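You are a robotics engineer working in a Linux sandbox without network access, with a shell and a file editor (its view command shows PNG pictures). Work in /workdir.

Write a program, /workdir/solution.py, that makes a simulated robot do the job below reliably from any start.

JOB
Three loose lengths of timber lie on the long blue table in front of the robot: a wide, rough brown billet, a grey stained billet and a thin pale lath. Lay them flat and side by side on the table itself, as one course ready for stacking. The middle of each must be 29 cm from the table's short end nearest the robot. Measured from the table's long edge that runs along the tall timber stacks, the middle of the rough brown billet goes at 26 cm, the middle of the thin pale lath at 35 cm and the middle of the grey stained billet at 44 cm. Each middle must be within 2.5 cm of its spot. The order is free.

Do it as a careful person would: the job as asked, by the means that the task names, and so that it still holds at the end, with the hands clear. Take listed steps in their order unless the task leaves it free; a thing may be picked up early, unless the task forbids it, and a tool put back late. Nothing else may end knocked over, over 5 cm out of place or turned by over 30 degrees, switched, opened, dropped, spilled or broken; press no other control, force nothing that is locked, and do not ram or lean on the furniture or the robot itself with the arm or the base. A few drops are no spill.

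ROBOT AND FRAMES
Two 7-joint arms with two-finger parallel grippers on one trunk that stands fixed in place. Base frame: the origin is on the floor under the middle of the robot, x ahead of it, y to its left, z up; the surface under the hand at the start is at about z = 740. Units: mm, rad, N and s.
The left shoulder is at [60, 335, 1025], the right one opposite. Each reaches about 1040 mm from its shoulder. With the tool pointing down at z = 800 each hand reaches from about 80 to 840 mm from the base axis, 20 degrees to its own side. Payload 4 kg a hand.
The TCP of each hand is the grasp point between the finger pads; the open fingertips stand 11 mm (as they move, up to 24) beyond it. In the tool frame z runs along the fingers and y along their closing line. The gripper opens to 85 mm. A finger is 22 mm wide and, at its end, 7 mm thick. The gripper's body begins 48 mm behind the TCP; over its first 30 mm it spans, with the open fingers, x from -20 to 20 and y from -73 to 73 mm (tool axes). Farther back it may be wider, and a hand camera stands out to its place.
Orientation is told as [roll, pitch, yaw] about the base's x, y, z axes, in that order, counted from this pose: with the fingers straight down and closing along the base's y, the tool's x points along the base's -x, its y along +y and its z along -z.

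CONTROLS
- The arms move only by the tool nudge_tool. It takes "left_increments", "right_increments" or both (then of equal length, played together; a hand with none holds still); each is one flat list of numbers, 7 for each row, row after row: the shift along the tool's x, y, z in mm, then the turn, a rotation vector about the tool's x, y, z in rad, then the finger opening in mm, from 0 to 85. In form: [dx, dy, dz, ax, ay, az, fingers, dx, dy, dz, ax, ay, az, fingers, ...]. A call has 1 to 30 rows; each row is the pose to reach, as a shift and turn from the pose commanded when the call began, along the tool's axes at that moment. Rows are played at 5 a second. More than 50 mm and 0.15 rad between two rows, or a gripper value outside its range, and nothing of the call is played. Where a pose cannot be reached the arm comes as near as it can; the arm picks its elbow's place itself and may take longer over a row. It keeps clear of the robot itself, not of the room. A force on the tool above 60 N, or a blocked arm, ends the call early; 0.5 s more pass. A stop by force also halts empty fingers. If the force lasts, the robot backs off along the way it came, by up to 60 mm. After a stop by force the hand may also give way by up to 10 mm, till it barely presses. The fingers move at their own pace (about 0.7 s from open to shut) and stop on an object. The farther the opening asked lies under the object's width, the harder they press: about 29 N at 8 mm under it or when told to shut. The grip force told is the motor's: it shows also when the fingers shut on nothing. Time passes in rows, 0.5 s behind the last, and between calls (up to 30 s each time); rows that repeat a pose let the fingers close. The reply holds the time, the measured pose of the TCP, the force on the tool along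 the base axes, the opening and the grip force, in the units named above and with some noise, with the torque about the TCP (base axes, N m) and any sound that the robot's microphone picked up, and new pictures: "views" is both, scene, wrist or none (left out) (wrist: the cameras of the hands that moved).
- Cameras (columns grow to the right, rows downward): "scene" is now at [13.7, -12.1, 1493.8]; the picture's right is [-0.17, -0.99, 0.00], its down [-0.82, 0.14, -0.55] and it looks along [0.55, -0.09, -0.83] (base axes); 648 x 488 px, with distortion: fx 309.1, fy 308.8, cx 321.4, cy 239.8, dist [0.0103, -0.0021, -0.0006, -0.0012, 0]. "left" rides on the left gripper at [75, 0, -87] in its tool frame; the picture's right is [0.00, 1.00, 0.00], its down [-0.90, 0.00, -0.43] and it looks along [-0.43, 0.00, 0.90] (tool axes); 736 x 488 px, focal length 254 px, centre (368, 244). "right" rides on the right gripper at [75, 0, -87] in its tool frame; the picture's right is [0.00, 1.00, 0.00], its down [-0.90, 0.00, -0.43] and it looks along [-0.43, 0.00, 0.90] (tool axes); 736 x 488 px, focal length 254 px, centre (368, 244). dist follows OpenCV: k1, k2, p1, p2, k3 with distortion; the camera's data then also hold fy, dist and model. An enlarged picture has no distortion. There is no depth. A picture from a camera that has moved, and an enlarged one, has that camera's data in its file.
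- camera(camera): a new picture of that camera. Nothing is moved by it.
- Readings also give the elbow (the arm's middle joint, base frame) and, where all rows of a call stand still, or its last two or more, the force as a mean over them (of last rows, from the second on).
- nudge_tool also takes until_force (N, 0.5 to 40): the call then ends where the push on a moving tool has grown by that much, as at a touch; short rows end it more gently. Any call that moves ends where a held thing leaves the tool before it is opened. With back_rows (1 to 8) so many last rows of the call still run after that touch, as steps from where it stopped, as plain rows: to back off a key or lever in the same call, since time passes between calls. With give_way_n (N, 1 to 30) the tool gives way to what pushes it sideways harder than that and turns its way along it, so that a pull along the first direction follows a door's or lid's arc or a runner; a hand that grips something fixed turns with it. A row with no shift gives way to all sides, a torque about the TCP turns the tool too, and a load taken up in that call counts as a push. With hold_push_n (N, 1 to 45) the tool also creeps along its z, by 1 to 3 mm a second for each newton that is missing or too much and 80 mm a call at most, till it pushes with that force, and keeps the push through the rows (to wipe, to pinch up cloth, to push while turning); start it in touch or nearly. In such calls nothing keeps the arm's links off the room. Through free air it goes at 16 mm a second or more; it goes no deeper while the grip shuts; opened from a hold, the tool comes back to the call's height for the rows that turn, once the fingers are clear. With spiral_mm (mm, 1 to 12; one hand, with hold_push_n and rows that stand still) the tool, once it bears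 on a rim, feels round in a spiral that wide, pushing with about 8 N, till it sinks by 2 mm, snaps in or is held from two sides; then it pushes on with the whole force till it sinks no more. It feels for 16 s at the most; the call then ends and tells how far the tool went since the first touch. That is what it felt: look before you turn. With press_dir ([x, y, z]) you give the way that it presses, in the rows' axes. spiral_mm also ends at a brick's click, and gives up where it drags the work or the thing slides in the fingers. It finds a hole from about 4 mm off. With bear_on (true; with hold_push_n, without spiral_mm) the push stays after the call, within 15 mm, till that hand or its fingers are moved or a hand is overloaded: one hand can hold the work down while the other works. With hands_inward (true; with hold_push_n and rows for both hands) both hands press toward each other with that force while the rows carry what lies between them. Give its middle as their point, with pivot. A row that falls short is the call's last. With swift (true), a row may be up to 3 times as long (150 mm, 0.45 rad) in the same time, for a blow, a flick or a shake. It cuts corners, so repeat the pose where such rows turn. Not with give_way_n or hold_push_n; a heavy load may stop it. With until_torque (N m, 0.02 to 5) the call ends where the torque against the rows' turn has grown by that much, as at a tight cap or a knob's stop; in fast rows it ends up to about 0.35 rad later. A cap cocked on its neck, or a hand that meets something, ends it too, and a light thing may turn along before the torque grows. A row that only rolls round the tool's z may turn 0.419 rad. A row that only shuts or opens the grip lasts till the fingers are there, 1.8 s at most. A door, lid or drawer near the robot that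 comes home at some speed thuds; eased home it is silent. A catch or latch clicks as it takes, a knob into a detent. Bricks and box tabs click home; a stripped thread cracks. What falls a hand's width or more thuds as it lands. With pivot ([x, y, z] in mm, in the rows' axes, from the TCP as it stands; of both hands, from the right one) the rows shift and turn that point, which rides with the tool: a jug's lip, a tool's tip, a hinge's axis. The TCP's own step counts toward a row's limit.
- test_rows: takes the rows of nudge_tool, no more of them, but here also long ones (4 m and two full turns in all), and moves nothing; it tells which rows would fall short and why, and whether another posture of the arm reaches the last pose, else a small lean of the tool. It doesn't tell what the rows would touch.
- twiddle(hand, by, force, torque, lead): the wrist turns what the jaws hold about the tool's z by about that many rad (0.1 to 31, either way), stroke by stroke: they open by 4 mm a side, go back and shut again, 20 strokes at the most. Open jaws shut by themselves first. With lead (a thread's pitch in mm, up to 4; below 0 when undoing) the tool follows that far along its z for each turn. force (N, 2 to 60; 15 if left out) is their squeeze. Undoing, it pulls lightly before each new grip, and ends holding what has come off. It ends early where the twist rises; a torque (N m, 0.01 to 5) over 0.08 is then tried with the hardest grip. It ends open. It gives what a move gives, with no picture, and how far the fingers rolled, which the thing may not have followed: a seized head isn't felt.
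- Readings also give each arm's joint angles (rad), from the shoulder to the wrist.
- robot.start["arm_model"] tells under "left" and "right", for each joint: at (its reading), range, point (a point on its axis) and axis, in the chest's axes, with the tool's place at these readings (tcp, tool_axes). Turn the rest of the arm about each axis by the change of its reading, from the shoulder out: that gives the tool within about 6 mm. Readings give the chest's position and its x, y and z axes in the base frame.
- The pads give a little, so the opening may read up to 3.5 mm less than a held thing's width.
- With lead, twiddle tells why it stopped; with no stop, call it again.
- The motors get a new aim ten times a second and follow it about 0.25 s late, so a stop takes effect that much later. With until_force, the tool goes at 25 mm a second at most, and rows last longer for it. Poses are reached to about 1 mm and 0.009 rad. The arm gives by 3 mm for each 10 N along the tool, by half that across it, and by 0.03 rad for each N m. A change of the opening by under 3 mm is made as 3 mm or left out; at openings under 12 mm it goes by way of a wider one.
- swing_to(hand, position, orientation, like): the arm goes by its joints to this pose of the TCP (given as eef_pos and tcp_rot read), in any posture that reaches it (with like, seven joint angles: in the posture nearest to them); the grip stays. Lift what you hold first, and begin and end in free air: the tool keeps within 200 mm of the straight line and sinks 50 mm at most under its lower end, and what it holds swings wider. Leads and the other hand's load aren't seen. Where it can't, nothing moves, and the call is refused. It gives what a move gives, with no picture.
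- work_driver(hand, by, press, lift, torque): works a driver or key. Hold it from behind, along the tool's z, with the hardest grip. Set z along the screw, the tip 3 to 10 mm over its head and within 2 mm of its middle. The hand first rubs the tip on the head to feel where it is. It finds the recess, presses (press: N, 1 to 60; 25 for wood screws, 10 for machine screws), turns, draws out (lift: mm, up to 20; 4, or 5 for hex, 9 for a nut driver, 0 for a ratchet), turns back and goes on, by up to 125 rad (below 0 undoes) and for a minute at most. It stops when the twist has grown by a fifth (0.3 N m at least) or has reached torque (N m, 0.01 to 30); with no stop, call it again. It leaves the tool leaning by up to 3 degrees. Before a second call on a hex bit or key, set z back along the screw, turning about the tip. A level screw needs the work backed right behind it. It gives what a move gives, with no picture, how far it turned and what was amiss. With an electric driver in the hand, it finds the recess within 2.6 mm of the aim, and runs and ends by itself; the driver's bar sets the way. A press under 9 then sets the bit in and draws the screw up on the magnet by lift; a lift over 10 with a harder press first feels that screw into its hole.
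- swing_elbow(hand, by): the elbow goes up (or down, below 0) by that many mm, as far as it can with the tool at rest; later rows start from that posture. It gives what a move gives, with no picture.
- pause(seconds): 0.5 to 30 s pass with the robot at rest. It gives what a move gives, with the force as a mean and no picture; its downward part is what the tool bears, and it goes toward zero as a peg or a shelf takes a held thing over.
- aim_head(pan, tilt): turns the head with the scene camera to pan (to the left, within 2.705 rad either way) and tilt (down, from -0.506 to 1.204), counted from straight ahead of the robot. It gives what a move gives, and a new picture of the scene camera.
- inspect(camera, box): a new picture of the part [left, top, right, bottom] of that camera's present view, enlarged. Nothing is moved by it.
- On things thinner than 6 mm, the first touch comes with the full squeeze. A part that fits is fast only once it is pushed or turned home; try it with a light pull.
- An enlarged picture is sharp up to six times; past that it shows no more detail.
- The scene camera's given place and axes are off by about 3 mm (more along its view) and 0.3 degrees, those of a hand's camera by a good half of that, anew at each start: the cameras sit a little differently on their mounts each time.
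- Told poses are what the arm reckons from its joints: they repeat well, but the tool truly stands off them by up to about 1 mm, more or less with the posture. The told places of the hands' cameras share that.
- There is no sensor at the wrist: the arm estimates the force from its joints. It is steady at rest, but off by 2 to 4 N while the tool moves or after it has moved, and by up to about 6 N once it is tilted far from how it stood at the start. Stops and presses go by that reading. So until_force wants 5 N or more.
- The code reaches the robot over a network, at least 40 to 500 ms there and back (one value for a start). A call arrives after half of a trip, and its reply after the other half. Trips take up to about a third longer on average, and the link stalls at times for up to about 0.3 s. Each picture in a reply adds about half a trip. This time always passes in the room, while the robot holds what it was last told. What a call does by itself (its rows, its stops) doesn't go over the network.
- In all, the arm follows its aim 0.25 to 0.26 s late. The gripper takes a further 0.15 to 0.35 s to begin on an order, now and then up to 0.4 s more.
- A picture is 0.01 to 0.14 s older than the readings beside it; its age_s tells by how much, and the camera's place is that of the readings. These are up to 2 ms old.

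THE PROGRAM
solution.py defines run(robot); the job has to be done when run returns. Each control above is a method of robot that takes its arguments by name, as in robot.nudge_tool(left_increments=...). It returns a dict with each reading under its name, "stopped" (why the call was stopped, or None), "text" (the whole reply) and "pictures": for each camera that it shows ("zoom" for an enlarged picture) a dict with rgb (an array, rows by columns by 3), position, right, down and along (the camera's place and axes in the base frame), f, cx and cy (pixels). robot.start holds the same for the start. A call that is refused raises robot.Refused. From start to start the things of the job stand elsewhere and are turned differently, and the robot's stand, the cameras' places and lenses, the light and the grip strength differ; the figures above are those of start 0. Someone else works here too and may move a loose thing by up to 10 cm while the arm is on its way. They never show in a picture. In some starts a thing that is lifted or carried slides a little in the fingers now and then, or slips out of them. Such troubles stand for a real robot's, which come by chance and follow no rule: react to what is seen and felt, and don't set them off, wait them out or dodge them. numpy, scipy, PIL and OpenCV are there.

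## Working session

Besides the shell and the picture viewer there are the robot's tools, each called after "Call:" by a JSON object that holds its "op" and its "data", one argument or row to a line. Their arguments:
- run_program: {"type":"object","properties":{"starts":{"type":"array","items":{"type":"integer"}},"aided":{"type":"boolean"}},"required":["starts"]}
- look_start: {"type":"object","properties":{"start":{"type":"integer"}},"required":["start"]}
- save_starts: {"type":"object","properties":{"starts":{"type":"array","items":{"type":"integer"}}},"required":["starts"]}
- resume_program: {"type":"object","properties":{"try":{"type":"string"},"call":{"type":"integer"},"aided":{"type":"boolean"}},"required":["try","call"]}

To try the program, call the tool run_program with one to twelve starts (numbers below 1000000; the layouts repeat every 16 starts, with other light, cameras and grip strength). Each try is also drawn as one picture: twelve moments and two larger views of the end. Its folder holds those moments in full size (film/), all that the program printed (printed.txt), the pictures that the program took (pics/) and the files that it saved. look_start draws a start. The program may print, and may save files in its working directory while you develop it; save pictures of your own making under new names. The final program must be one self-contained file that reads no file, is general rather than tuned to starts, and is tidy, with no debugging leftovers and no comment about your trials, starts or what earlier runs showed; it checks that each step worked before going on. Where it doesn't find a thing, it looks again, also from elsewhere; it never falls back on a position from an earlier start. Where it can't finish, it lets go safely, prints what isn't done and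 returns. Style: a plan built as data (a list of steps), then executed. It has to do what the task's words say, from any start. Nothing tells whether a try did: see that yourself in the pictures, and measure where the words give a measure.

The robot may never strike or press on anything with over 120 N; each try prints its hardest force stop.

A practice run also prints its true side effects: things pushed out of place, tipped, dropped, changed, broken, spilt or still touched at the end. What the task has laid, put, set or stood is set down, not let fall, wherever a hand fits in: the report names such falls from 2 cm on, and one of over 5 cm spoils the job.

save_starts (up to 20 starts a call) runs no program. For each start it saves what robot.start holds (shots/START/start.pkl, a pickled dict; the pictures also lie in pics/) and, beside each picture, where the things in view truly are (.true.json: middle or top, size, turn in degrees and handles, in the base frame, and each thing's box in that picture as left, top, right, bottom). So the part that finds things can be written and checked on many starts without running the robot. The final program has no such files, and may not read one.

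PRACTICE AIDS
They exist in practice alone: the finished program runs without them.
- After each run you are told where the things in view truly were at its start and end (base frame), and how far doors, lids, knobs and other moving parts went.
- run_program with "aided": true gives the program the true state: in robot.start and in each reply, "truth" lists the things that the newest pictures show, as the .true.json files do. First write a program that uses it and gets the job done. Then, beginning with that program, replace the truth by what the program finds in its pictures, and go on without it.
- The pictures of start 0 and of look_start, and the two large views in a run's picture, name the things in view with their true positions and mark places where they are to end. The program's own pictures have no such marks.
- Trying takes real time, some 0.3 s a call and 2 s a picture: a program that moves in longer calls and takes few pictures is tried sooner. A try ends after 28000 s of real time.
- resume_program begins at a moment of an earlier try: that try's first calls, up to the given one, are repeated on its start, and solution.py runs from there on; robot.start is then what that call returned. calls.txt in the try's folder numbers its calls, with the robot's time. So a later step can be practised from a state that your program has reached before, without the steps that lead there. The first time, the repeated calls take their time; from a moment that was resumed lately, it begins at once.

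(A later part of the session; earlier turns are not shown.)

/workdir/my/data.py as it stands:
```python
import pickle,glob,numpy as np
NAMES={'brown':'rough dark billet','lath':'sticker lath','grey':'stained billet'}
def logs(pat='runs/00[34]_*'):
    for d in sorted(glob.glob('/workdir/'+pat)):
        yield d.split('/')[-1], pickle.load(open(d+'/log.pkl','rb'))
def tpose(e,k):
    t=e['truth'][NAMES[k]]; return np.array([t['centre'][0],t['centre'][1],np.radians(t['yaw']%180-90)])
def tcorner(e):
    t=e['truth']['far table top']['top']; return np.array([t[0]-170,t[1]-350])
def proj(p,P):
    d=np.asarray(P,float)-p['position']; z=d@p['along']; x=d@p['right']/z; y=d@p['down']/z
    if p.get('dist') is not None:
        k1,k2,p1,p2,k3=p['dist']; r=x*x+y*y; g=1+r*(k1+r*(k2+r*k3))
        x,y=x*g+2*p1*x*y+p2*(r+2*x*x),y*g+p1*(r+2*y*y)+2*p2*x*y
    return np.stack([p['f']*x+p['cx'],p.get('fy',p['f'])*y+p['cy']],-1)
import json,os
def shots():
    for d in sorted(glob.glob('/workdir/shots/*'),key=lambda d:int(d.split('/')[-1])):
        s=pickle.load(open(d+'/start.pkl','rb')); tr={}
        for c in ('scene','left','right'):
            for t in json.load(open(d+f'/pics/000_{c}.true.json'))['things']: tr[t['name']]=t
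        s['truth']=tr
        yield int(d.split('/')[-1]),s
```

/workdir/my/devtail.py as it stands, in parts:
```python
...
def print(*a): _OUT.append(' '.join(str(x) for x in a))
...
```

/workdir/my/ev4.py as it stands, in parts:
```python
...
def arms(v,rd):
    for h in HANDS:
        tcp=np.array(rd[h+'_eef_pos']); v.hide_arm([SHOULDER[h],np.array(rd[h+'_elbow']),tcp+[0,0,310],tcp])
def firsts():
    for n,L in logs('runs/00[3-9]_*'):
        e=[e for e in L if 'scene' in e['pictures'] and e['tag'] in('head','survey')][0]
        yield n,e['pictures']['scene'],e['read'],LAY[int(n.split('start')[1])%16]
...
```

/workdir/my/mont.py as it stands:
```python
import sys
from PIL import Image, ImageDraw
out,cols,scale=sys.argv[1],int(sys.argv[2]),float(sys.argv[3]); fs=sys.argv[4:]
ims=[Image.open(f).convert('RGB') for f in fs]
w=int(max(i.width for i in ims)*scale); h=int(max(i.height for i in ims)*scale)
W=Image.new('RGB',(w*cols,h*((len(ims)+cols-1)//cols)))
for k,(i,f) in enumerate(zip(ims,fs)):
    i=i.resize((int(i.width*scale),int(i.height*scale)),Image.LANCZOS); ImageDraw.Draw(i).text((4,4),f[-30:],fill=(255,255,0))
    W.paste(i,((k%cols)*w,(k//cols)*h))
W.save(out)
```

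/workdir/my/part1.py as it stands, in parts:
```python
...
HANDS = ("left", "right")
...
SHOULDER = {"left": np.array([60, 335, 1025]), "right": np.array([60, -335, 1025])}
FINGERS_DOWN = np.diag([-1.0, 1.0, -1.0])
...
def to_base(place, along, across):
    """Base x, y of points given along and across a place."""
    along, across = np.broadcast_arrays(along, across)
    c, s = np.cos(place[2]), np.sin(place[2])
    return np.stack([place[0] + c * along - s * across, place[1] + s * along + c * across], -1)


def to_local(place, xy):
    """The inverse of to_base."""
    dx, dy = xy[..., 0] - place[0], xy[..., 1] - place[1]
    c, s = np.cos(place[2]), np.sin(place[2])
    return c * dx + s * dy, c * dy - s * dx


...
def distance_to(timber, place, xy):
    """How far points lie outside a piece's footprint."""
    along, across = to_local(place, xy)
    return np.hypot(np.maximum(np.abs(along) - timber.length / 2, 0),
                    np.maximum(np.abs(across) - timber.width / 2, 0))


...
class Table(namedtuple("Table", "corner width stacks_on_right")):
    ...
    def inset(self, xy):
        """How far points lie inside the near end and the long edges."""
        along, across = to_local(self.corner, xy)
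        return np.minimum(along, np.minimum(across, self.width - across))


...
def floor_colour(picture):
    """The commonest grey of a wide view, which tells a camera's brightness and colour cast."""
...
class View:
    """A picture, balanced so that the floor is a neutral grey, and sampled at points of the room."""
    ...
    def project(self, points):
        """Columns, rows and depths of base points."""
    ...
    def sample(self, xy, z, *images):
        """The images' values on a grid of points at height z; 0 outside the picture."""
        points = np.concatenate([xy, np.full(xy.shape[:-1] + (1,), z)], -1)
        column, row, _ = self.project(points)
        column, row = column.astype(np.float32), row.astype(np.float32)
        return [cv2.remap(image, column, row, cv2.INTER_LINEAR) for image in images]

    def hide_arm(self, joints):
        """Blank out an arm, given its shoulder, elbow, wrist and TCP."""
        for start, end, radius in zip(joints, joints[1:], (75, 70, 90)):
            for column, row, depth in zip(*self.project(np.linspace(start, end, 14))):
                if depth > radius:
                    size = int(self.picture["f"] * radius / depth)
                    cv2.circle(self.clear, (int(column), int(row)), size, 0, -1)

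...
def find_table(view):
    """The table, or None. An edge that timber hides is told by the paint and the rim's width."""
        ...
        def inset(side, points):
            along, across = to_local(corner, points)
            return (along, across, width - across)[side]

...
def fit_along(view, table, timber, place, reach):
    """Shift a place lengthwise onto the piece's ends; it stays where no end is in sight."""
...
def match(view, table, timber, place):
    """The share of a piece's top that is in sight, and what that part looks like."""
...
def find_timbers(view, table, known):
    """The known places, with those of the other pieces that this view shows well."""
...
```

Call:
{"op": "run_program", "data": {
  "starts": [1130,1131,1132,1133,1134,1135,1136,1137]
}}

```text
start 1130: the program ran to its end; ended at 223 s after 113 calls; force stops 0; side effects: none; picture: runs/014_start1130/film.png
truly, at the start (base frame, mm): rough dark billet middle [470.0, -274.0, 751.0], turned 90.0 degrees; far table top top [370.0, -30.0, 740.0], turned 90.0 degrees; sticker lath middle [505.0, 181.0, 750.0], turned 90.0 degrees; stained billet middle [498.0, 279.0, 752.0], turned 90.0 degrees
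truly, at the end (base frame, mm): rough dark billet middle [485.0, -113.0, 751.0], turned 90.0 degrees; far table top top [370.0, -30.0, 740.0], turned 90.0 degrees; sticker lath middle [488.0, -27.0, 750.0], turned 90.0 degrees; stained billet middle [485.0, 69.0, 752.0], turned 90.0 degrees
the events: {}
the mode 1
the test lays thin pale lath [309.   584.48] descend
the test lays thin pale lath [309.   608.75] slide
the test lays rough brown billet [273.   532.21] descend
the test lays rough brown billet [273.   553.61] slide
the test is set up
done: the three pieces lie on their spots

start 1131: the program ran to its end; ended at 182 s after 89 calls; force stops 0; side effects: none; picture: runs/014_start1131/film.png
truly, at the start (base frame, mm): rough dark billet middle [566.0, -209.0, 751.0], turned 90.0 degrees; far table top top [420.0, -30.0, 740.0], turned 90.0 degrees; sticker lath middle [525.0, 164.0, 750.0], turned 90.0 degrees; stained billet middle [482.0, 269.0, 752.0], turned 90.0 degrees
truly, at the end (base frame, mm): rough dark billet middle [534.0, -115.0, 751.0], turned 90.0 degrees; far table top top [420.0, -30.0, 740.0], turned 90.0 degrees; sticker lath middle [537.0, -26.0, 750.0], turned 91.0 degrees; stained billet middle [541.0, 65.0, 752.0], turned 90.0 degrees
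the events: {}
the mode 3
the test lays rough brown billet [289.87 259.88] descend
the test lays thin pale lath [289.91 349.9 ] descend
the test lays grey stained billet [232.   414.87] descend
the test lays grey stained billet [232.   394.33] slide
the test is set up
planning anew: the grey stained billet is not where the survey saw it
planning anew: the grey stained billet is not where the survey saw it
done: the three pieces lie on their spots

start 1132: the program ran to its end; ended at 201 s after 78 calls; force stops 0; side effects: none; picture: runs/014_start1132/film.png
truly, at the start (base frame, mm): rough dark billet middle [529.0, -273.0, 751.0], turned 90.0 degrees; far table top top [420.0, 20.0, 740.0], turned 90.0 degrees; sticker lath middle [578.0, 152.0, 750.0], turned 90.0 degrees; stained billet middle [474.0, 315.0, 752.0], turned 90.0 degrees
truly, at the end (base frame, mm): rough dark billet middle [532.0, -67.0, 751.0], turned 90.0 degrees; far table top top [420.0, 20.0, 740.0], turned 90.0 degrees; sticker lath middle [535.0, 25.0, 750.0], turned 90.0 degrees; stained billet middle [542.0, 119.0, 752.0], turned 90.0 degrees
the events: {}
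the mode 2
the test lays rough brown billet [288.6  258.75] descend
the test lays thin pale lath [329.   328.86] descend
the test lays thin pale lath [329.   304.48] slide
the test is set up
done: the three pieces lie on their spots

start 1133: the program ran to its end; ended at 234 s after 107 calls; force stops 0; side effects: none; picture: runs/014_start1133/film.png
truly, at the start (base frame, mm): rough dark billet middle [471.0, -146.0, 751.0], turned 90.0 degrees; far table top top [420.0, -30.0, 740.0], turned 90.0 degrees; sticker lath middle [494.0, 204.0, 750.0], turned 90.0 degrees; stained billet middle [429.0, 260.0, 752.0], turned 90.0 degrees
truly, at the end (base frame, mm): rough dark billet middle [535.0, -115.0, 751.0], turned 90.0 degrees; far table top top [420.0, -30.0, 740.0], turned 90.0 degrees; sticker lath middle [538.0, -25.0, 750.0], turned 90.0 degrees; stained billet middle [541.0, 68.0, 752.0], turned 90.0 degrees
the events: {}
the mode 1
the test lays thin pale lath [249.   588.81] slide
the test lays rough brown billet [228.  514.2] descend
the test lays rough brown billet [228.   537.35] slide
the test is set up
planning anew: the fingers met something on their way down at the rough brown billet
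done: the three pieces lie on their spots

start 1134: the program ran to its end; ended at 191 s after 84 calls; force stops 0; side effects: none; picture: runs/014_start1134/film.png
truly, at the start (base frame, mm): rough dark billet middle [605.0, -214.0, 751.0], turned 90.0 degrees; far table top top [470.0, 20.0, 740.0], turned 90.0 degrees; sticker lath middle [586.0, 235.0, 750.0], turned 90.0 degrees; stained billet middle [485.0, 312.0, 752.0], turned 90.0 degrees
truly, at the end (base frame, mm): rough dark billet middle [583.0, -66.0, 751.0], turned 90.0 degrees; far table top top [470.0, 20.0, 740.0], turned 90.0 degrees; sticker lath middle [587.0, 24.0, 750.0], turned 90.0 degrees; stained billet middle [590.0, 116.0, 752.0], turned 90.0 degrees
the events: {}
the mode 3
the test lays rough brown billet [289.37 259.44] descend
the test lays thin pale lath [289.47 349.36] descend
the test lays grey stained billet [182.   413.37] descend
the test lays grey stained billet [182.   388.96] slide
the test is set up
done: the three pieces lie on their spots

start 1135: the program ran to its end; ended at 214 s after 103 calls; force stops 0; side effects: none; picture: runs/014_start1135/film.png
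truly, at the start (base frame, mm): rough dark billet middle [526.0, -323.0, 751.0], turned 90.0 degrees; far table top top [420.0, -30.0, 740.0], turned 90.0 degrees; sticker lath middle [567.0, 113.0, 750.0], turned 90.0 degrees; stained billet middle [431.0, 267.0, 752.0], turned 90.0 degrees
truly, at the end (base frame, mm): rough dark billet middle [536.0, -118.0, 751.0], turned 90.0 degrees; far table top top [420.0, -30.0, 740.0], turned 90.0 degrees; sticker lath middle [536.0, -24.0, 750.0], turned 90.0 degrees; stained billet middle [543.0, 66.0, 752.0], turned 90.0 degrees
the events: {}
the mode 3
the test lays rough brown billet [288.15 258.34] descend
the test lays thin pale lath [287.89 347.45] descend
the test lays grey stained billet [176.   414.02] descend
the test lays grey stained billet [176.   391.75] slide
the test is set up
planning anew: the grey stained billet is not where the survey saw it
planning anew: the grey stained billet is not under the hand
planning anew: the grey stained billet is not where the survey saw it
done: the three pieces lie on their spots

start 1136: the program ran to its end; ended at 139 s after 68 calls; force stops 0; side effects: none; picture: runs/014_start1136/film.png
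truly, at the start (base frame, mm): rough dark billet middle [566.0, -313.0, 751.0], turned 90.0 degrees; far table top top [420.0, -80.0, 740.0], turned 90.0 degrees; sticker lath middle [559.0, 114.0, 750.0], turned 90.0 degrees; stained billet middle [490.0, 229.0, 752.0], turned 90.0 degrees
truly, at the end (base frame, mm): rough dark billet middle [535.0, -165.0, 751.0], turned 89.0 degrees; far table top top [420.0, -80.0, 740.0], turned 90.0 degrees; sticker lath middle [536.0, -72.0, 750.0], turned 90.0 degrees; stained billet middle [542.0, 16.0, 752.0], turned 90.0 degrees
the events: {}
the mode 3
the test lays rough brown billet [288.32 258.5 ] descend
the test lays thin pale lath [288.08 347.69] descend
the test lays grey stained billet [236.   414.37] descend
the test lays grey stained billet [236.   392.18] slide
the test had trouble: the grey stained billet is not where the survey saw it
the test is set up
planning anew: the grey stained billet is not where the survey saw it
done: the three pieces lie on their spots

start 1137: the program ran to its end; ended at 264 s after 114 calls; force stops 0; side effects: none; picture: runs/014_start1137/film.png
truly, at the start (base frame, mm): rough dark billet middle [451.0, -235.0, 751.0], turned 90.0 degrees; far table top top [420.0, 20.0, 740.0], turned 90.0 degrees; sticker lath middle [444.0, 192.0, 750.0], turned 90.0 degrees; stained billet middle [486.0, 328.0, 752.0], turned 90.0 degrees
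truly, at the end (base frame, mm): rough dark billet middle [537.0, -66.0, 751.0], turned 90.0 degrees; far table top top [420.0, 20.0, 740.0], turned 90.0 degrees; sticker lath middle [537.0, 25.0, 750.0], turned 90.0 degrees; stained billet middle [538.0, 121.0, 752.0], turned 90.0 degrees
the events: {}
the mode 1
the test lays thin pale lath [197.   582.63] descend
the test lays thin pale lath [197.  605.8] slide
the test lays rough brown billet [206.   532.22] descend
the test lays rough brown billet [206.   553.73] slide
the test is set up
done: the three pieces lie on their spots
```

```bash
cd /workdir && for s in 1131 1135 1136 1133; do echo == $s; (grep -B6 'test is set up' runs/014_start$s/out.txt | grep SURVEY; sed -n '/test is set up/,$p' runs/014_start$s/out.txt) | grep -vE ' (survey|grip|lift|carry|set_down|release) ' | cut -c1-160 | head -34; done; cd my; python3 - <<'E'
from ev4 import *
for n,L in logs():
    e=[e for e in L if 'scene' in e['pictures']][-1]; p=e['pictures']['scene']
    v=View(p,floor_colour(p)); arms(v,e['read']); T=find_table(v)
    if T is None: print(n,e['tag'],[x['tag'] for x in L][-5:])
E
```

```text
== 1131
SURVEY [ 248.82 -376.09    0.  ] 682 [('brown', [290.0, 260.1, 0.1]), ('stained', [235.4, 395.9, 3.6]), ('pale', [292.0, 347.1, 0.9])]
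the test is set up
SURVEY [ 248.88 -376.15    0.  ] 682 [('brown', [291.0, 260.1, 0.0]), ('stained', [235.4, 395.9, 3.6]), ('pale', [292.0, 347.1, 0.9])]
MOVE grey stained billet [233.55 425.81] slide
    55 t112.8 approach left [482.9, 19.5, 943.1] F[1.1, -1.0, 0.4] o84.8 j7 2.164
  found left 0.0 [486.42  21.84   0.05] target [484.49  51.78   0.  ] open None
    56 t114.9 line_up left [486.3, 22.2, 813.4] F[0.6, 0.0, 0.0] o64.8 j7 2.103
SURVEY [ 248.87 -376.09    0.  ] 682 [('brown', [290.0, 260.1, 0.1]), ('stained', [235.4, 395.9, 3.6]), ('pale', [292.0, 347.1, 0.9])]
MOVE grey stained billet [233.55 425.79] slide
    61 t125.4 approach left [481.3, 20.0, 942.2] F[0.0, 0.3, -0.5] o84.8 j7 2.159
  found left 0.0 [486.45  21.85   0.05] target [484.53  51.79   0.  ] open 64.5
    62 t127.5 line_up left [486.4, 21.6, 813.3] F[1.7, -0.8, -0.4] o64.8 j7 2.103
  found left 0.0 [486.48  21.35   0.05] target [484.53  51.79   0.  ] open 64.5
    63 t129.8 slide left [486.5, 21.7, 813.6] F[1.8, -0.8, -0.4] o0.0 j7 2.103
    64 t132.2 slide left [486.7, 21.7, 787.7] F[-0.8, 0.8, 6.9] o0.0 j7 2.087
    65 t133.2 slide left [486.7, 21.6, 787.7] F[-2.5, 3.5, 12.8] o0.0 j7 2.086
    66 t136.2 slide left [485.7, 47.6, 787.6] F[-0.3, -3.5, 12.4] o0.0 j7 2.114
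SURVEY [ 248.7  -376.12    0.  ] 682 [('brown', [291.0, 260.1, 0.1]), ('stained', [234.3, 421.3, 2.2]), ('pale', [290.0, 347.1, 0.7])]
MOVE grey stained billet [289.68 439.51] descend
    71 t147.0 approach left [483.4, 45.8, 945.3] F[0.2, 1.1, -1.0] o85.2 j7 2.21
  found left 0.0 [485.16  46.79   0.04] target [540.51  65.06   0.  ] open 64.5
    72 t149.1 line_up left [485.2, 46.9, 813.5] F[0.5, -0.6, 1.0] o72.0 j7 2.117
SURVEY [ 248.84 -376.15    0.  ] 682 [('brown', [291.0, 260.1, 0.0]), ('stained', [234.3, 421.4, 2.2]), ('pale', [290.0, 347.1, 0.7])]
MOVE grey stained billet [289.7  439.55] descend
    77 t159.9 approach left [482.3, 45.2, 943.2] F[1.9, -0.2, -1.4] o85.2 j7 2.204
  found left 0.0 [485.28  46.77   0.04] target [540.66  65.07   0.  ] open 72.0
    78 t161.9 line_up left [485.2, 46.4, 813.4] F[-0.3, -0.2, 0.2] o72.0 j7 2.114
  found left 0.0 [485.28  46.77   0.04] target [540.66  65.07   0.  ] open 72.0
    79 t163.1 descend left [485.5, 47.2, 799.2] F[1.3, -0.1, 0.0] o72.0 j7 2.112
    80 t165.6 descend left [485.0, 46.7, 763.6] F[-0.2, 0.1, 1.4] o72.0 j7 2.082
SURVEY [ 248.93 -376.16    0.  ] 682 [('brown', [290.0, 260.2, 0.0]), ('stained', [295.0, 437.7, -0.3]), ('pale', [290.0, 348.1, 0.7])]
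done: the three pieces lie on their spots
== 1135
SURVEY [ 246.56 -369.39   -0.  ] 678 [('brown', [290.0, 255.3, -0.3]), ('pale', [290.0, 346.3, 0.3]), ('stained', [178.4, 392.1, 2.5])]
the test is set up
SURVEY [ 246.51 -369.62   -0.  ] 678 [('brown', [290.0, 255.5, -0.3]), ('pale', [290.0, 346.5, 0.3]), ('stained', [177.4, 392.1, 2.5])]
MOVE grey stained billet [176.11 422.08] slide
    56 t114.7 approach left [425.5, 21.8, 943.9] F[0.1, -0.2, -0.7] o85.1 j7 2.065
  found left 0.0 [436.65  22.13   0.04] target [435.48  52.11  -0.  ] open None
    57 t116.8 line_up left [436.9, 22.2, 813.1] F[0.3, -0.8, 1.1] o65.2 j7 1.97
SURVEY [ 246.57 -369.59   -0.  ] 678 [('brown', [290.0, 255.4, -0.3]), ('stained', [285.0, 355.9, 0.0])]
MOVE grey stained billet [287.79 436.64] descend
    69 t143.1 approach left [532.9, -14.3, 942.8] F[1.7, -1.5, 0.0] o85.1 j7 2.236
planning anew: the grey stained billet is not under the hand
SURVEY [ 246.45 -369.61   -0.  ] 678 [('brown', [290.0, 256.0, -0.3]), ('pale', [290.0, 346.5, 0.3]), ('stained', [178.4, 392.2, 2.5])]
MOVE grey stained billet [177.11 422.13] slide
    73 t153.5 approach left [425.9, 21.4, 945.0] F[-0.6, -0.7, 0.2] o85.1 j7 2.053
  found left 0.0 [437.58  22.2    0.04] target [436.4   52.17  -0.  ] open 64.5
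    74 t155.6 line_up left [438.9, 22.4, 813.4] F[1.6, 0.0, -0.3] o65.2 j7 1.955
SURVEY [ 246.65 -369.64   -0.  ] 678 [('brown', [290.0, 255.5, -0.3]), ('pale', [290.0, 346.5, 0.3]), ('stained', [178.4, 392.2, 2.5])]
MOVE grey stained billet [177.11 422.13] slide
    80 t167.8 approach left [426.9, 20.7, 944.8] F[1.0, 1.0, 0.9] o85.1 j7 2.044
  found left 0.0 [436.76  22.14   0.04] target [435.58  52.12  -0.  ] open 64.5
    81 t169.8 line_up left [436.7, 22.3, 813.7] F[2.1, -0.2, -0.4] o65.2 j7 1.951
  found left 0.0 [436.74  22.64   0.03] target [435.58  52.12  -0.  ] open 64.5
    82 t171.9 slide left [436.8, 22.4, 814.0] F[2.0, -0.2, -0.3] o0.0 j7 1.951
    83 t174.5 slide left [437.5, 22.4, 787.6] F[1.8, -1.1, 0.9] o0.0 j7 1.93 STOP stopped in row 9 (left hand): the force on the tool changed by as much as was 
    84 t175.7 slide left [437.6, 22.3, 787.5] F[1.5, 0.8, 9.9] o0.0 j7 1.93
    85 t176.7 slide left [437.7, 22.3, 787.5] F[1.7, -0.1, 11.2] o0.0 j7 1.937
    86 t179.4 slide left [435.7, 47.0, 787.6] F[1.2, -6.5, 11.5] o0.0 j7 1.962
SURVEY [ 246.55 -369.6    -0.  ] 678 [('brown', [290.0, 255.4, -0.3]), ('stained', [173.0, 421.0, -0.9]), ('pale', [287.0, 346.4, 0.3])]
MOVE grey stained billet [287.84 436.72] descend
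    91 t190.8 approach left [421.6, 50.2, 942.6] F[-0.1, -0.5, 0.4] o85.1 j7 2.117
  found left 0.0 [432.38  51.44  -0.02] target [547.29  66.67  -0.  ] open 64.5
    92 t192.9 line_up left [432.5, 51.1, 814.2] F[1.5, -0.5, -0.8] o72.5 j7 2.004
  found left 0.0 [432.38  51.44  -0.02] target [547.29  66.67  -0.  ] open 72.0
    93 t194.2 descend left [432.6, 51.8, 798.4] F[1.5, 0.7, 1.0] o72.5 j7 1.986
== 1136
SURVEY [ 247.3  -424.78   -0.  ] 678 [('brown', [290.0, 258.7, -0.5]), ('stained', [236.0, 418.7, -0.3]), ('pale', [289.0, 348.2, -0.6])]
the test is set up
SURVEY [ 247.22 -424.69   -0.  ] 678 [('brown', [290.0, 258.6, -0.5]), ('stained', [236.0, 418.7, -0.3]), ('pale', [289.0, 348.2, -0.3])]
MOVE grey stained billet [288.   436.97] descend
    50 t103.2 approach left [483.7, -6.7, 942.3] F[-1.3, -0.3, 0.3] o85.2 j7 2.297
  found left 0.0 [492.08  -2.52  -0.01] target [544.12  15.65  -0.  ] open None
    51 t105.3 line_up left [491.0, -1.6, 813.1] F[-1.4, -1.0, -0.4] o72.4 j7 2.253
SURVEY [ 247.28 -424.7    -0.  ] 678 [('brown', [290.0, 258.6, -0.5]), ('stained', [236.0, 418.7, -0.3]), ('pale', [289.0, 348.1, -0.3])]
MOVE grey stained billet [287.99 436.95] descend
    56 t116.6 approach left [484.6, -7.0, 943.0] F[-1.3, -2.1, -0.8] o85.2 j7 2.295
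  found left 0.0 [492.08  -2.51  -0.01] target [544.1   15.66  -0.  ] open 72.0
    57 t118.6 line_up left [492.7, -2.3, 813.1] F[-1.4, 0.3, -0.2] o72.4 j7 2.25
  found left 0.0 [492.08  -2.51  -0.01] target [544.1   15.66  -0.  ] open 72.0
    58 t119.7 descend left [492.3, -2.7, 798.5] F[-1.5, -1.0, 0.1] o72.4 j7 2.248
    59 t122.3 descend left [491.5, -2.3, 763.7] F[-1.8, -1.3, 0.0] o72.4 j7 2.25
SURVEY [ 247.35 -424.77   -0.  ] 678 [('brown', [290.0, 258.7, -0.5]), ('stained', [295.0, 436.2, 0.0]), ('pale', [288.0, 352.2, -0.3])]
done: the three pieces lie on their spots
== 1133
SURVEY [ 251.01 -379.2    -0.  ] 685 [('brown', [228.0, 529.7, -0.6]), ('stained', [179.0, 634.6, 0.0]), ('pale', [249.0, 587.7, -0.9])]
the test is set up
SURVEY [ 250.98 -379.15   -0.  ] 685 [('brown', [228.0, 529.7, -0.6]), ('stained', [179.0, 634.6, 0.0]), ('pale', [249.0, 587.7, -0.9])]
MOVE rough brown billet [290.97 260.87] descend
    41 t97.2 approach right [479.2, 150.3, 939.8] F[-1.8, -2.1, -1.2] o85.3 j7 2.086
  found right 0.0 [472.17 153.54  -0.01] target [ 535.06 -115.32   -0.  ] open None
    42 t99.2 line_up right [472.2, 154.0, 810.8] F[-3.4, -3.3, 0.1] o79.2 j7 2.025
  found right 0.0 [472.17 153.04  -0.01] target [ 535.06 -115.32   -0.  ] open 78.5
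    43 t100.5 descend right [472.3, 149.9, 795.6] F[-1.3, -2.7, 0.2] o79.2 j7 2.019
    44 t103.1 descend right [472.4, 153.9, 766.9] F[-2.4, 2.4, 7.0] o82.0 j7 2.021
planning anew: the fingers met something on their way down at the rough brown billet
SURVEY [ 251.   -379.18   -0.  ] 685 [('brown', [228.0, 528.7, -0.6]), ('stained', [179.0, 634.6, 0.0]), ('pale', [249.0, 588.7, -0.6])]
MOVE rough brown billet [227.7  498.71] slide
    49 t114.2 approach left [478.8, 149.1, 940.8] F[3.8, -1.7, -2.0] o84.8 j7 2.075
  found left 0.0 [477.13 154.01  -0.01] target [476.82 124.01  -0.  ] open 78.5
    50 t116.3 line_up left [477.4, 153.5, 809.8] F[4.1, -1.0, -0.9] o78.8 j7 1.925
  found left 0.0 [477.13 153.51  -0.01] target [476.82 124.01  -0.  ] open 78.5
    51 t118.5 slide left [477.5, 153.6, 810.1] F[4.0, -1.0, -1.0] o0.0 j7 1.925
    52 t121.0 slide left [477.6, 153.4, 786.2] F[1.0, 0.1, 9.3] o0.0 j7 1.887
    53 t122.0 slide left [477.5, 153.5, 786.2] F[2.7, 0.4, 10.6] o0.0 j7 1.892
    54 t124.8 slide left [478.5, 126.4, 786.3] F[5.4, 5.1, 10.7] o0.0 j7 1.861
SURVEY [ 251.04 -379.19   -0.  ] 685 [('brown', [230.3, 502.2, 4.4]), ('stained', [179.0, 634.7, 0.0]), ('pale', [249.0, 586.7, -0.9])]
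MOVE rough brown billet [290.97 260.87] descend
    59 t136.3 approach right [481.6, 122.8, 940.0] F[-0.5, -1.3, -0.3] o85.3 j7 2.183
  found right 0.0 [474.24 125.32   0.09] target [ 534.88 -116.01   -0.  ] open 78.5
    60 t138.3 line_up right [473.9, 125.6, 809.9] F[-2.0, -3.9, -0.2] o85.3 j7 2.121
  found right 0.0 [474.2  125.81   0.09] target [ 534.88 -116.01   -0.  ] open 85.0
    61 t139.4 descend right [474.6, 125.9, 795.9] F[-1.1, -3.3, 0.3] o85.3 j7 2.124
    62 t142.0 descend right [474.5, 125.2, 759.6] F[-1.7, -0.8, -0.7] o85.3 j7 2.094
SURVEY [ 251.17 -379.24    0.  ] 685 [('brown', [293.0, 260.7, 0.3]), ('stained', [179.0, 634.6, 0.0]), ('pale', [249.0, 586.7, -1.0])]
MOVE thin pale lath [248.67 558.66] slide
    72 t163.8 approach left [500.1, 206.9, 945.8] F[3.1, -0.8, -1.5] o85.3 j7 2.208
  found left 0.0 [498.2  209.44  -0.01] target [497.86 181.45   0.  ] open 85.0
    73 t165.9 line_up left [497.7, 209.2, 816.0] F[2.9, -0.9, -0.6] o45.2 j7 2.07
003_start13 after ['low', 'lift', 'carry', 'after', 'survey']
003_start2 after ['low', 'lift', 'carry', 'after', 'survey']
```

```bash
cd /workdir/my && cat > ev7.py <<'E'
# replay line_up checks of all unaided logs
from ev4 import *
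def tool(rd,h): return Rotation.from_euler('xyz',rd[h+'_tcp_rot']).as_matrix()@FINGERS_DOWN
def head(e,fl):
    v=View(e['pictures']['scene'],fl); rd=e['read']
    for h in HANDS:
        tcp=np.array(rd[h+'_eef_pos']); v.hide_arm([SHOULDER[h],np.array(rd[h+'_elbow']),tcp-310*tool(rd,h)[:,2],tcp])
    return v
if __name__=='__main__':
  k=0
  for n,L in logs(sys.argv[1]):
    fl=floor_colour([e for e in L if 'scene' in e['pictures']][0]['pictures']['scene']); P={}
    for i,e in enumerate(L):
        if 'scene' not in e['pictures']: continue
        if e['tag']=='survey': last=e
        if e['tag']=='line_up':
            v=head(last,fl); T=find_table(v)
            if T is None: continue
            P=find_timbers(v,T,{}); v=head(e,fl)
            for t,pl in P.items():
                m=match(v,T,t,pl); d=to_local(pl,fit_along(v,T,t,pl,120))[0]
                if m.in_sight>0.2 and (abs(d)>20 or not m.is_timber):
                    print(n,i,t.name,m,round(d)); im=np.array(e['pictures']['scene']['rgb']).copy(); im[v.clear<.5]=im[v.clear<.5]//2+(0,60,0)
                    c,r,_=v.project(np.c_[to_base(pl,np.array([-1,1,1,-1])*t.length/2,np.array([-1,-1,1,1])*t.width/2),np.full(4,740+t.height)])
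                    im=cv2.resize(im,None,fx=3,fy=3); cv2.polylines(im,[np.int32(np.c_[c+.5,r+.5]*3)],True,(255,0,0),1)
                    cv2.imwrite(f'al{k}.png',im[300:1150,450:1500,::-1]); k+=1
E
rm -f al*.png; python3 ev7.py 'runs/014_start113[156]'; python3 mont.py a.png 2 0.8 al*.png
```

```text
014_start1131 15 grey stained billet Match(in_sight=np.float64(0.3604108309990663), is_timber=np.True_, right_colour=np.True_) 37
014_start1131 18 grey stained billet Match(in_sight=np.float64(0.3604108309990663), is_timber=np.True_, right_colour=np.True_) 38
014_start1131 21 grey stained billet Match(in_sight=np.float64(0.35480859010270777), is_timber=np.True_, right_colour=np.True_) 25
014_start1131 24 grey stained billet Match(in_sight=np.float64(0.353874883286648), is_timber=np.True_, right_colour=np.True_) 25
014_start1136 11 grey stained billet Match(in_sight=np.float64(0.353874883286648), is_timber=np.True_, right_colour=np.True_) 40
014_start1136 15 grey stained billet Match(in_sight=np.float64(0.3604108309990663), is_timber=np.True_, right_colour=np.True_) 40
014_start1136 18 grey stained billet Match(in_sight=np.float64(0.36881419234360413), is_timber=np.True_, right_colour=np.True_) 40
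```

View /workdir/my/a.png

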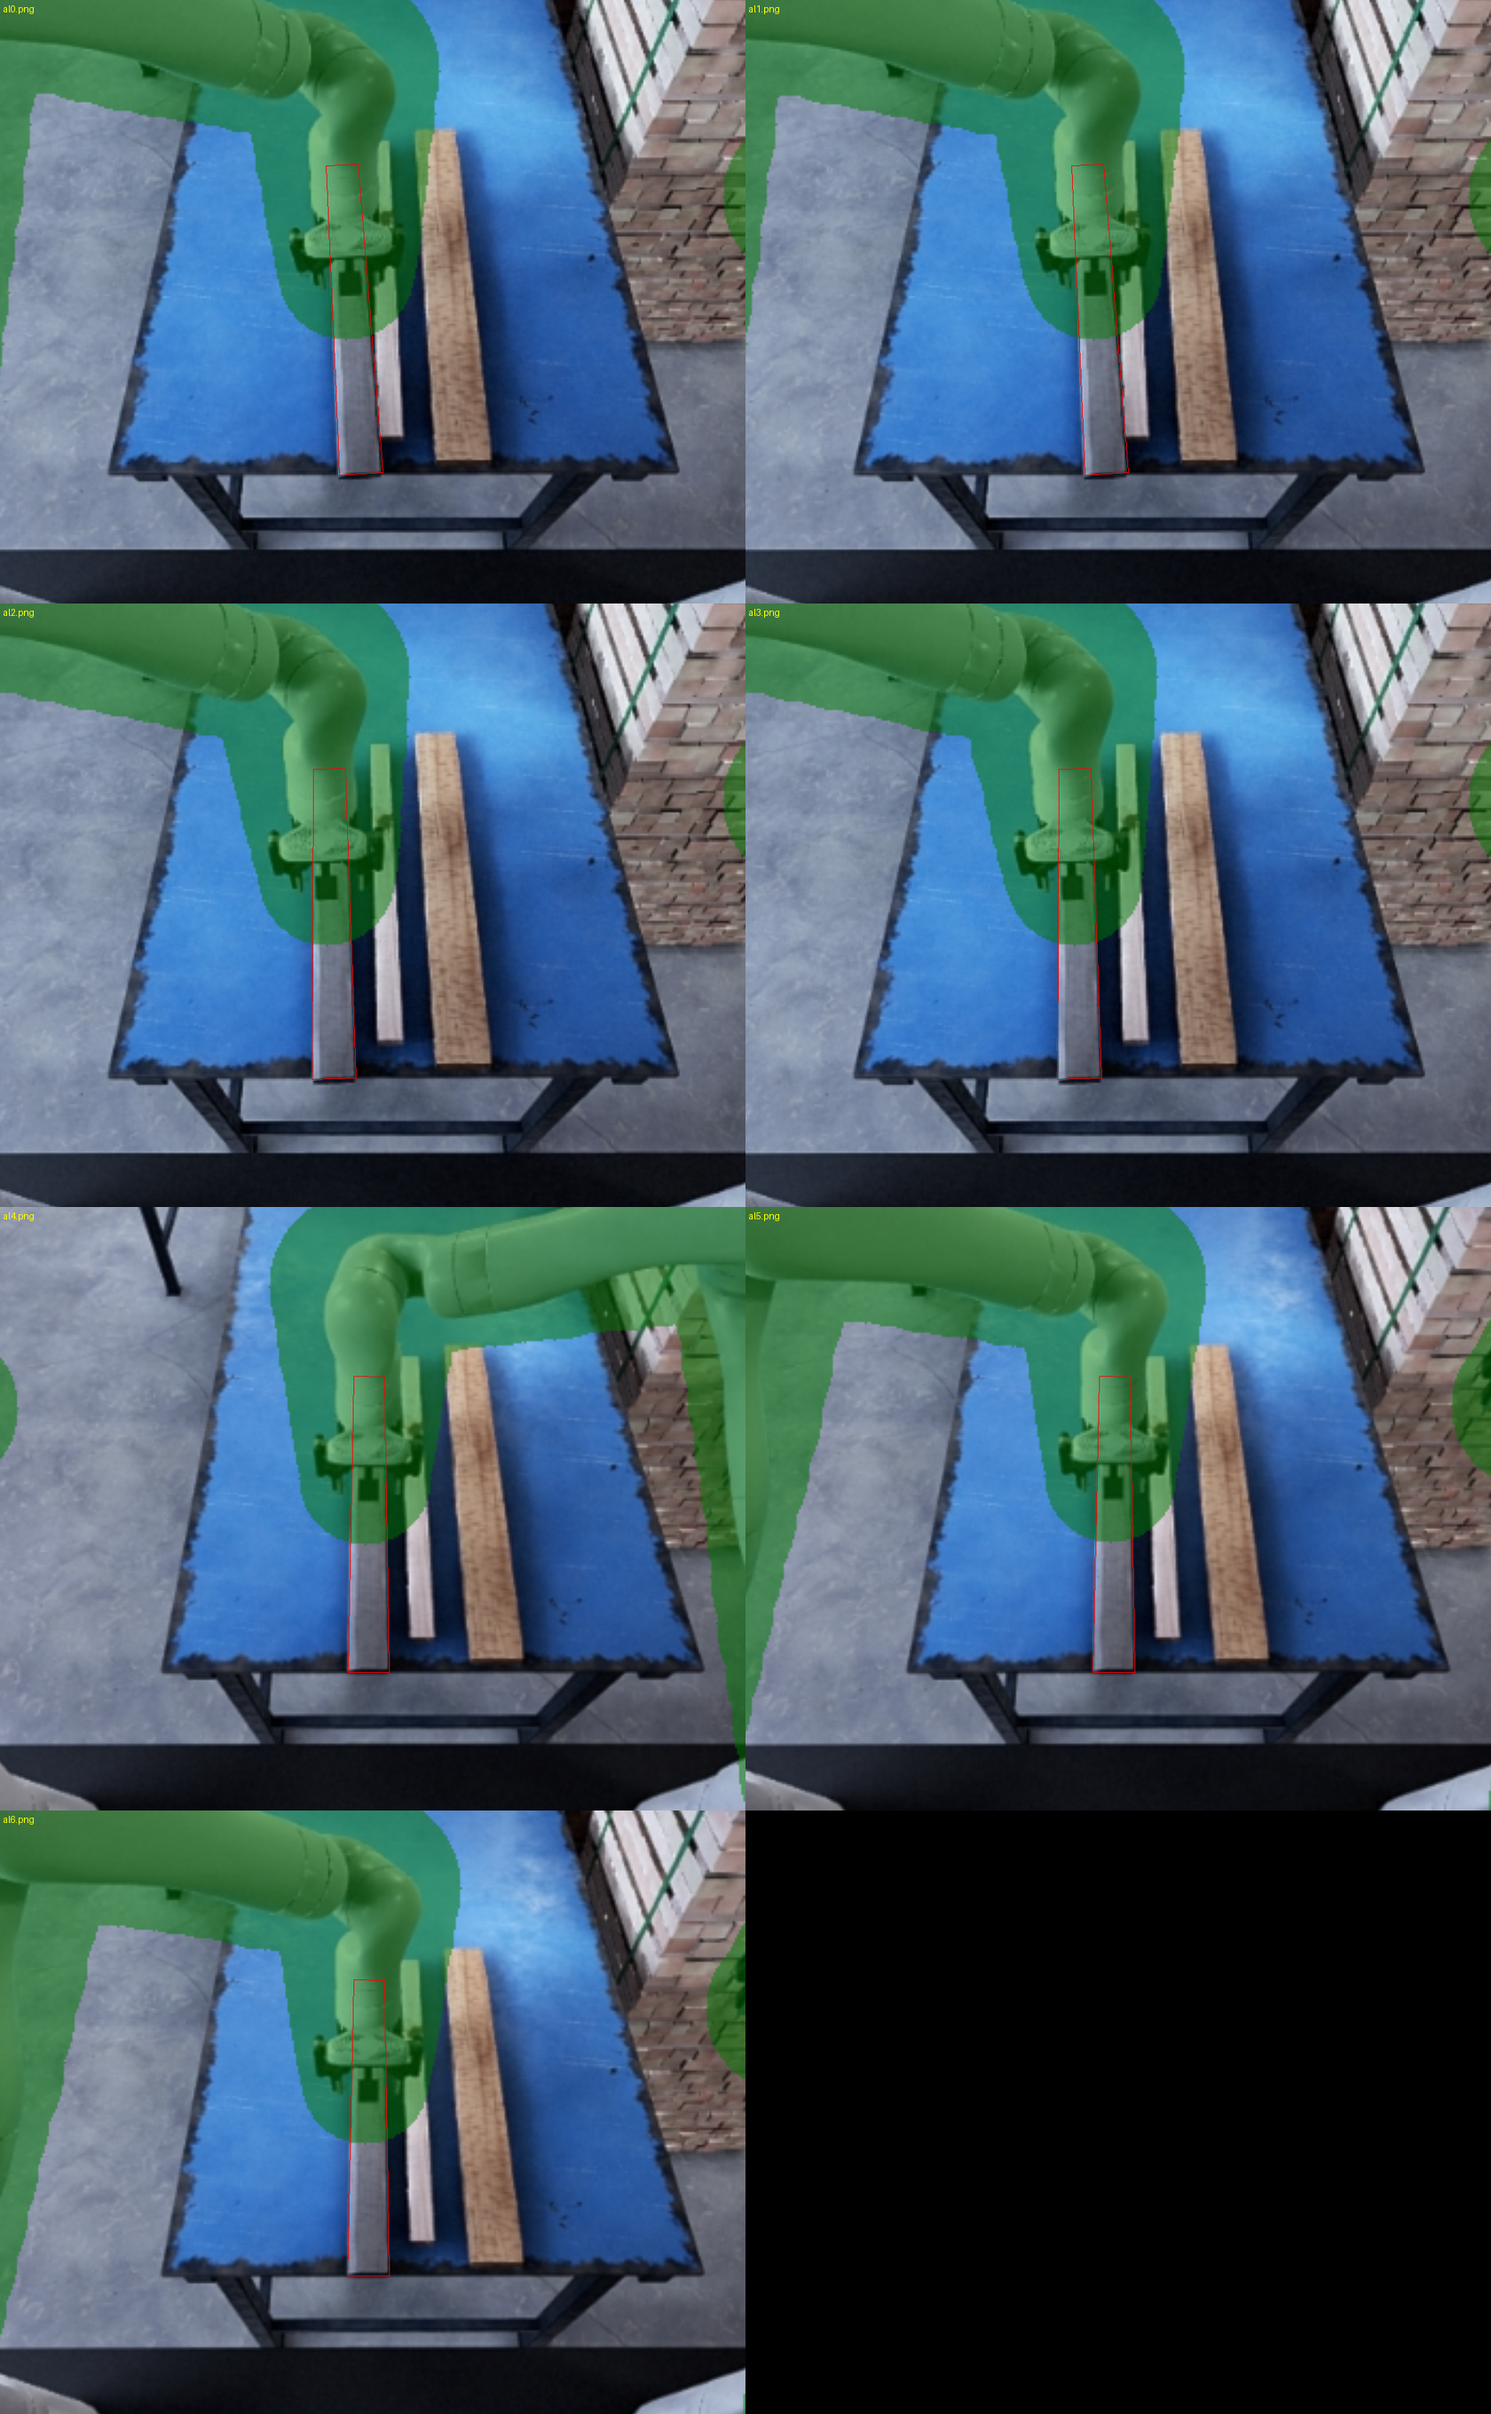

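```bash
cd /workdir/my && cat > t3.py <<'E'
from ev7 import *
np.set_printoptions(precision=2)
for n,L in logs('runs/014_start113[156]'):
    fl=floor_colour([e for e in L if 'scene' in e['pictures']][0]['pictures']['scene'])
    S=[e for e in L if 'scene' in e['pictures']]
    i=[i for i,e in enumerate(S) if e['tag']=='line_up'][-1]
    for e in (S[i-1],S[i]):
        v=head(e,fl)
        if e['tag']=='survey': T=find_table(v); P=find_timbers(v,T,{})
        t=K['grey']; pl=P[t]; a0=to_local(T.corner,pl)[0]
        al=np.arange(-10,130,10.)-a0
        for off in (0,70):
            to,sh=v.sample(to_base(pl,al[:,None],np.linspace(-10,10,5)+off),764,v.tone,v.shade)
            print(n,e['tag'],off,'shade',sh.mean(1))
# rim shades over all first surveys
A={0:[],1:[],2:[]}
for n,p,rd,tr in firsts():
    v=View(p,floor_colour(p)); T=find_table(v); c=T.corner
    for k,xy in enumerate((to_base(c,np.arange(3,11.)[:,None],np.arange(20,660.,4)),to_base(c,np.arange(20,900.,4)[:,None],np.arange(4,12.)),to_base(c,np.arange(20,900.,4)[:,None],T.width-np.arange(4,12.)))):
        to,sh=v.sample(xy,740,v.tone,v.shade); free=np.all([distance_to(K[q],tpose(tr,q),xy)>25 for q in K],0)&(to<0.2)
        A[k].append(np.percentile(sh[free],[50,90,99]))
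for k in A: print(k,np.median(A[k],0),np.max(A[k],0))
E
python3 t3.py
```

```text
014_start1131 survey 0 shade [0.27 0.52 0.56 0.58 0.6  0.62 0.65 0.66 0.7  0.69 0.71 0.7  0.71 0.71]
014_start1131 survey 70 shade [0.73 0.32 0.33 0.35 0.32 0.33 0.32 0.33 0.33 0.34 0.34 0.35 0.35 0.35]
014_start1131 line_up 0 shade [0.27 0.52 0.56 0.58 0.6  0.62 0.64 0.64 0.68 0.66 0.67 0.67 0.68 0.68]
014_start1131 line_up 70 shade [0.75 0.31 0.32 0.33 0.31 0.31 0.31 0.32 0.32 0.34 0.35 0.34 0.35 0.34]
014_start1135 survey 0 shade [0.55 0.55 0.58 0.59 0.63 0.64 0.67 0.69 0.71 0.7  0.71 0.71 0.72 0.73]
014_start1135 survey 70 shade [0.38 0.26 0.34 0.33 0.32 0.34 0.34 0.35 0.34 0.35 0.35 0.36 0.36 0.37]
014_start1135 line_up 0 shade [0.51 0.52 0.55 0.57 0.61 0.62 0.65 0.66 0.67 0.67 0.68 0.69 0.71 0.72]
014_start1135 line_up 70 shade [0.4  0.25 0.34 0.33 0.33 0.34 0.34 0.34 0.33 0.34 0.34 0.35 0.36 0.36]
014_start1136 survey 0 shade [0.19 0.51 0.53 0.53 0.56 0.57 0.58 0.59 0.6  0.63 0.64 0.66 0.69 0.69]
014_start1136 survey 70 shade [0.37 0.25 0.28 0.29 0.29 0.3  0.31 0.32 0.31 0.33 0.33 0.34 0.33 0.34]
014_start1136 line_up 0 shade [0.19 0.51 0.52 0.53 0.56 0.56 0.55 0.56 0.56 0.56 0.58 0.59 0.61 0.62]
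014_start1136 line_up 70 shade [0.38 0.22 0.26 0.27 0.27 0.28 0.29 0.29 0.3  0.32 0.33 0.34 0.33 0.34]
0 [0.22 0.29 0.36] [0.25 0.32 0.41]
1 [0.3  0.4  0.46] [0.35 0.47 0.85]
2 [0.46 0.53 0.58] [0.52 0.6  0.65]
```

```bash
cd /workdir/my && cat > t4.py <<'E'
from ev7 import *
np.set_printoptions(precision=2)
C={k:[] for k in K}; A={0:[],1:[],2:[]}; E={k:[] for k in K}
for n,L in logs('runs/01[134]_*'):
    S=[e for e in L if 'scene' in e['pictures'] and e['tag']=='survey']
    fl=floor_colour(S[0]['pictures']['scene'])
    for j,e in enumerate(S[::3]):
        v=head(e,fl); T=find_table(v)
        if T is None: print(n,'no table'); continue
        P=find_timbers(v,T,{})
        rgb=cv2.GaussianBlur(np.float32(e['pictures']['scene']['rgb']),(0,0),.7)/fl
        outs=[v.shade]
        for sg in (15,30):
            g=np.median(rgb[...,2][v.paint>0])
            light=(cv2.GaussianBlur(rgb[...,2]*v.paint,(0,0),sg)+.01*g)/(cv2.GaussianBlur(v.paint,(0,0),sg)+.01)
            outs.append(np.float32(rgb[...,0]/light))
        for q,t in K.items():
            if t not in P: print(n,j,q,'missing'); continue
            xy=to_base(P[t],np.arange(-t.length/2+8,t.length/2-8,4)[:,None],np.linspace(-.5,.5,9)*(t.width-14))
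            m=T.inset(xy)>0; ss=v.sample(xy,740+t.height,*outs)
            C[q].append([np.median(s[m]) for s in ss]); E[q].append([np.percentile(s[m],[5,95]) for s in ss])
        if j==0:
          c=T.corner
          for k,xy in enumerate((to_base(c,np.arange(3,11.)[:,None],np.arange(20,660.,4)),to_base(c,np.arange(20,900.,4)[:,None],np.arange(4,12.)),to_base(c,np.arange(20,900.,4)[:,None],T.width-np.arange(4,12.)))):
            to,*ss=v.sample(xy,740,v.tone,*outs); free=np.all([distance_to(t,P[t],xy)>25 for t in P],0)&(to<0.2)
            A[k].append([np.percentile(s[free],90) for s in ss])
for q in K: c=np.array(C[q]); e=np.array(E[q]); print(q,len(c),'min',c.min(0),'med',np.median(c,0),'max',c.max(0),'5%px min',e[...,0].min(0),'95%px max',e[...,1].max(0))
for k in A: print('rim',k,np.median(A[k],0),np.max(A[k],0))
E
python3 t4.py
```

```text
014_start1134 2 grey missing
014_start1135 2 grey missing
014_start1135 3 grey missing
014_start1135 4 grey missing
014_start1135 5 grey missing
brown 72 min [0.89 1.17 1.1 ] med [1.03 1.31 1.2 ] max [1.18 1.48 1.31] 5%px min [0.75 0.86 0.93] 95%px max [1.3  1.77 1.48]
grey 67 min [0.55 0.74 0.71] med [0.79 0.95 0.9 ] max [0.86 1.12 1.03] 5%px min [0.47 0.6  0.57] 95%px max [1.   1.3  1.21]
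lath 72 min [1.18 1.26 1.27] med [1.25 1.44 1.4 ] max [1.35 2.04 1.58] 5%px min [0.8  0.88 0.83] 95%px max [1.42 2.28 1.73]
rim 0 [0.27 0.33 0.33] [0.31 0.36 0.36]
rim 1 [0.4  0.45 0.43] [0.44 0.5  0.48]
rim 2 [0.54 0.53 0.52] [0.6  0.56 0.57]
```

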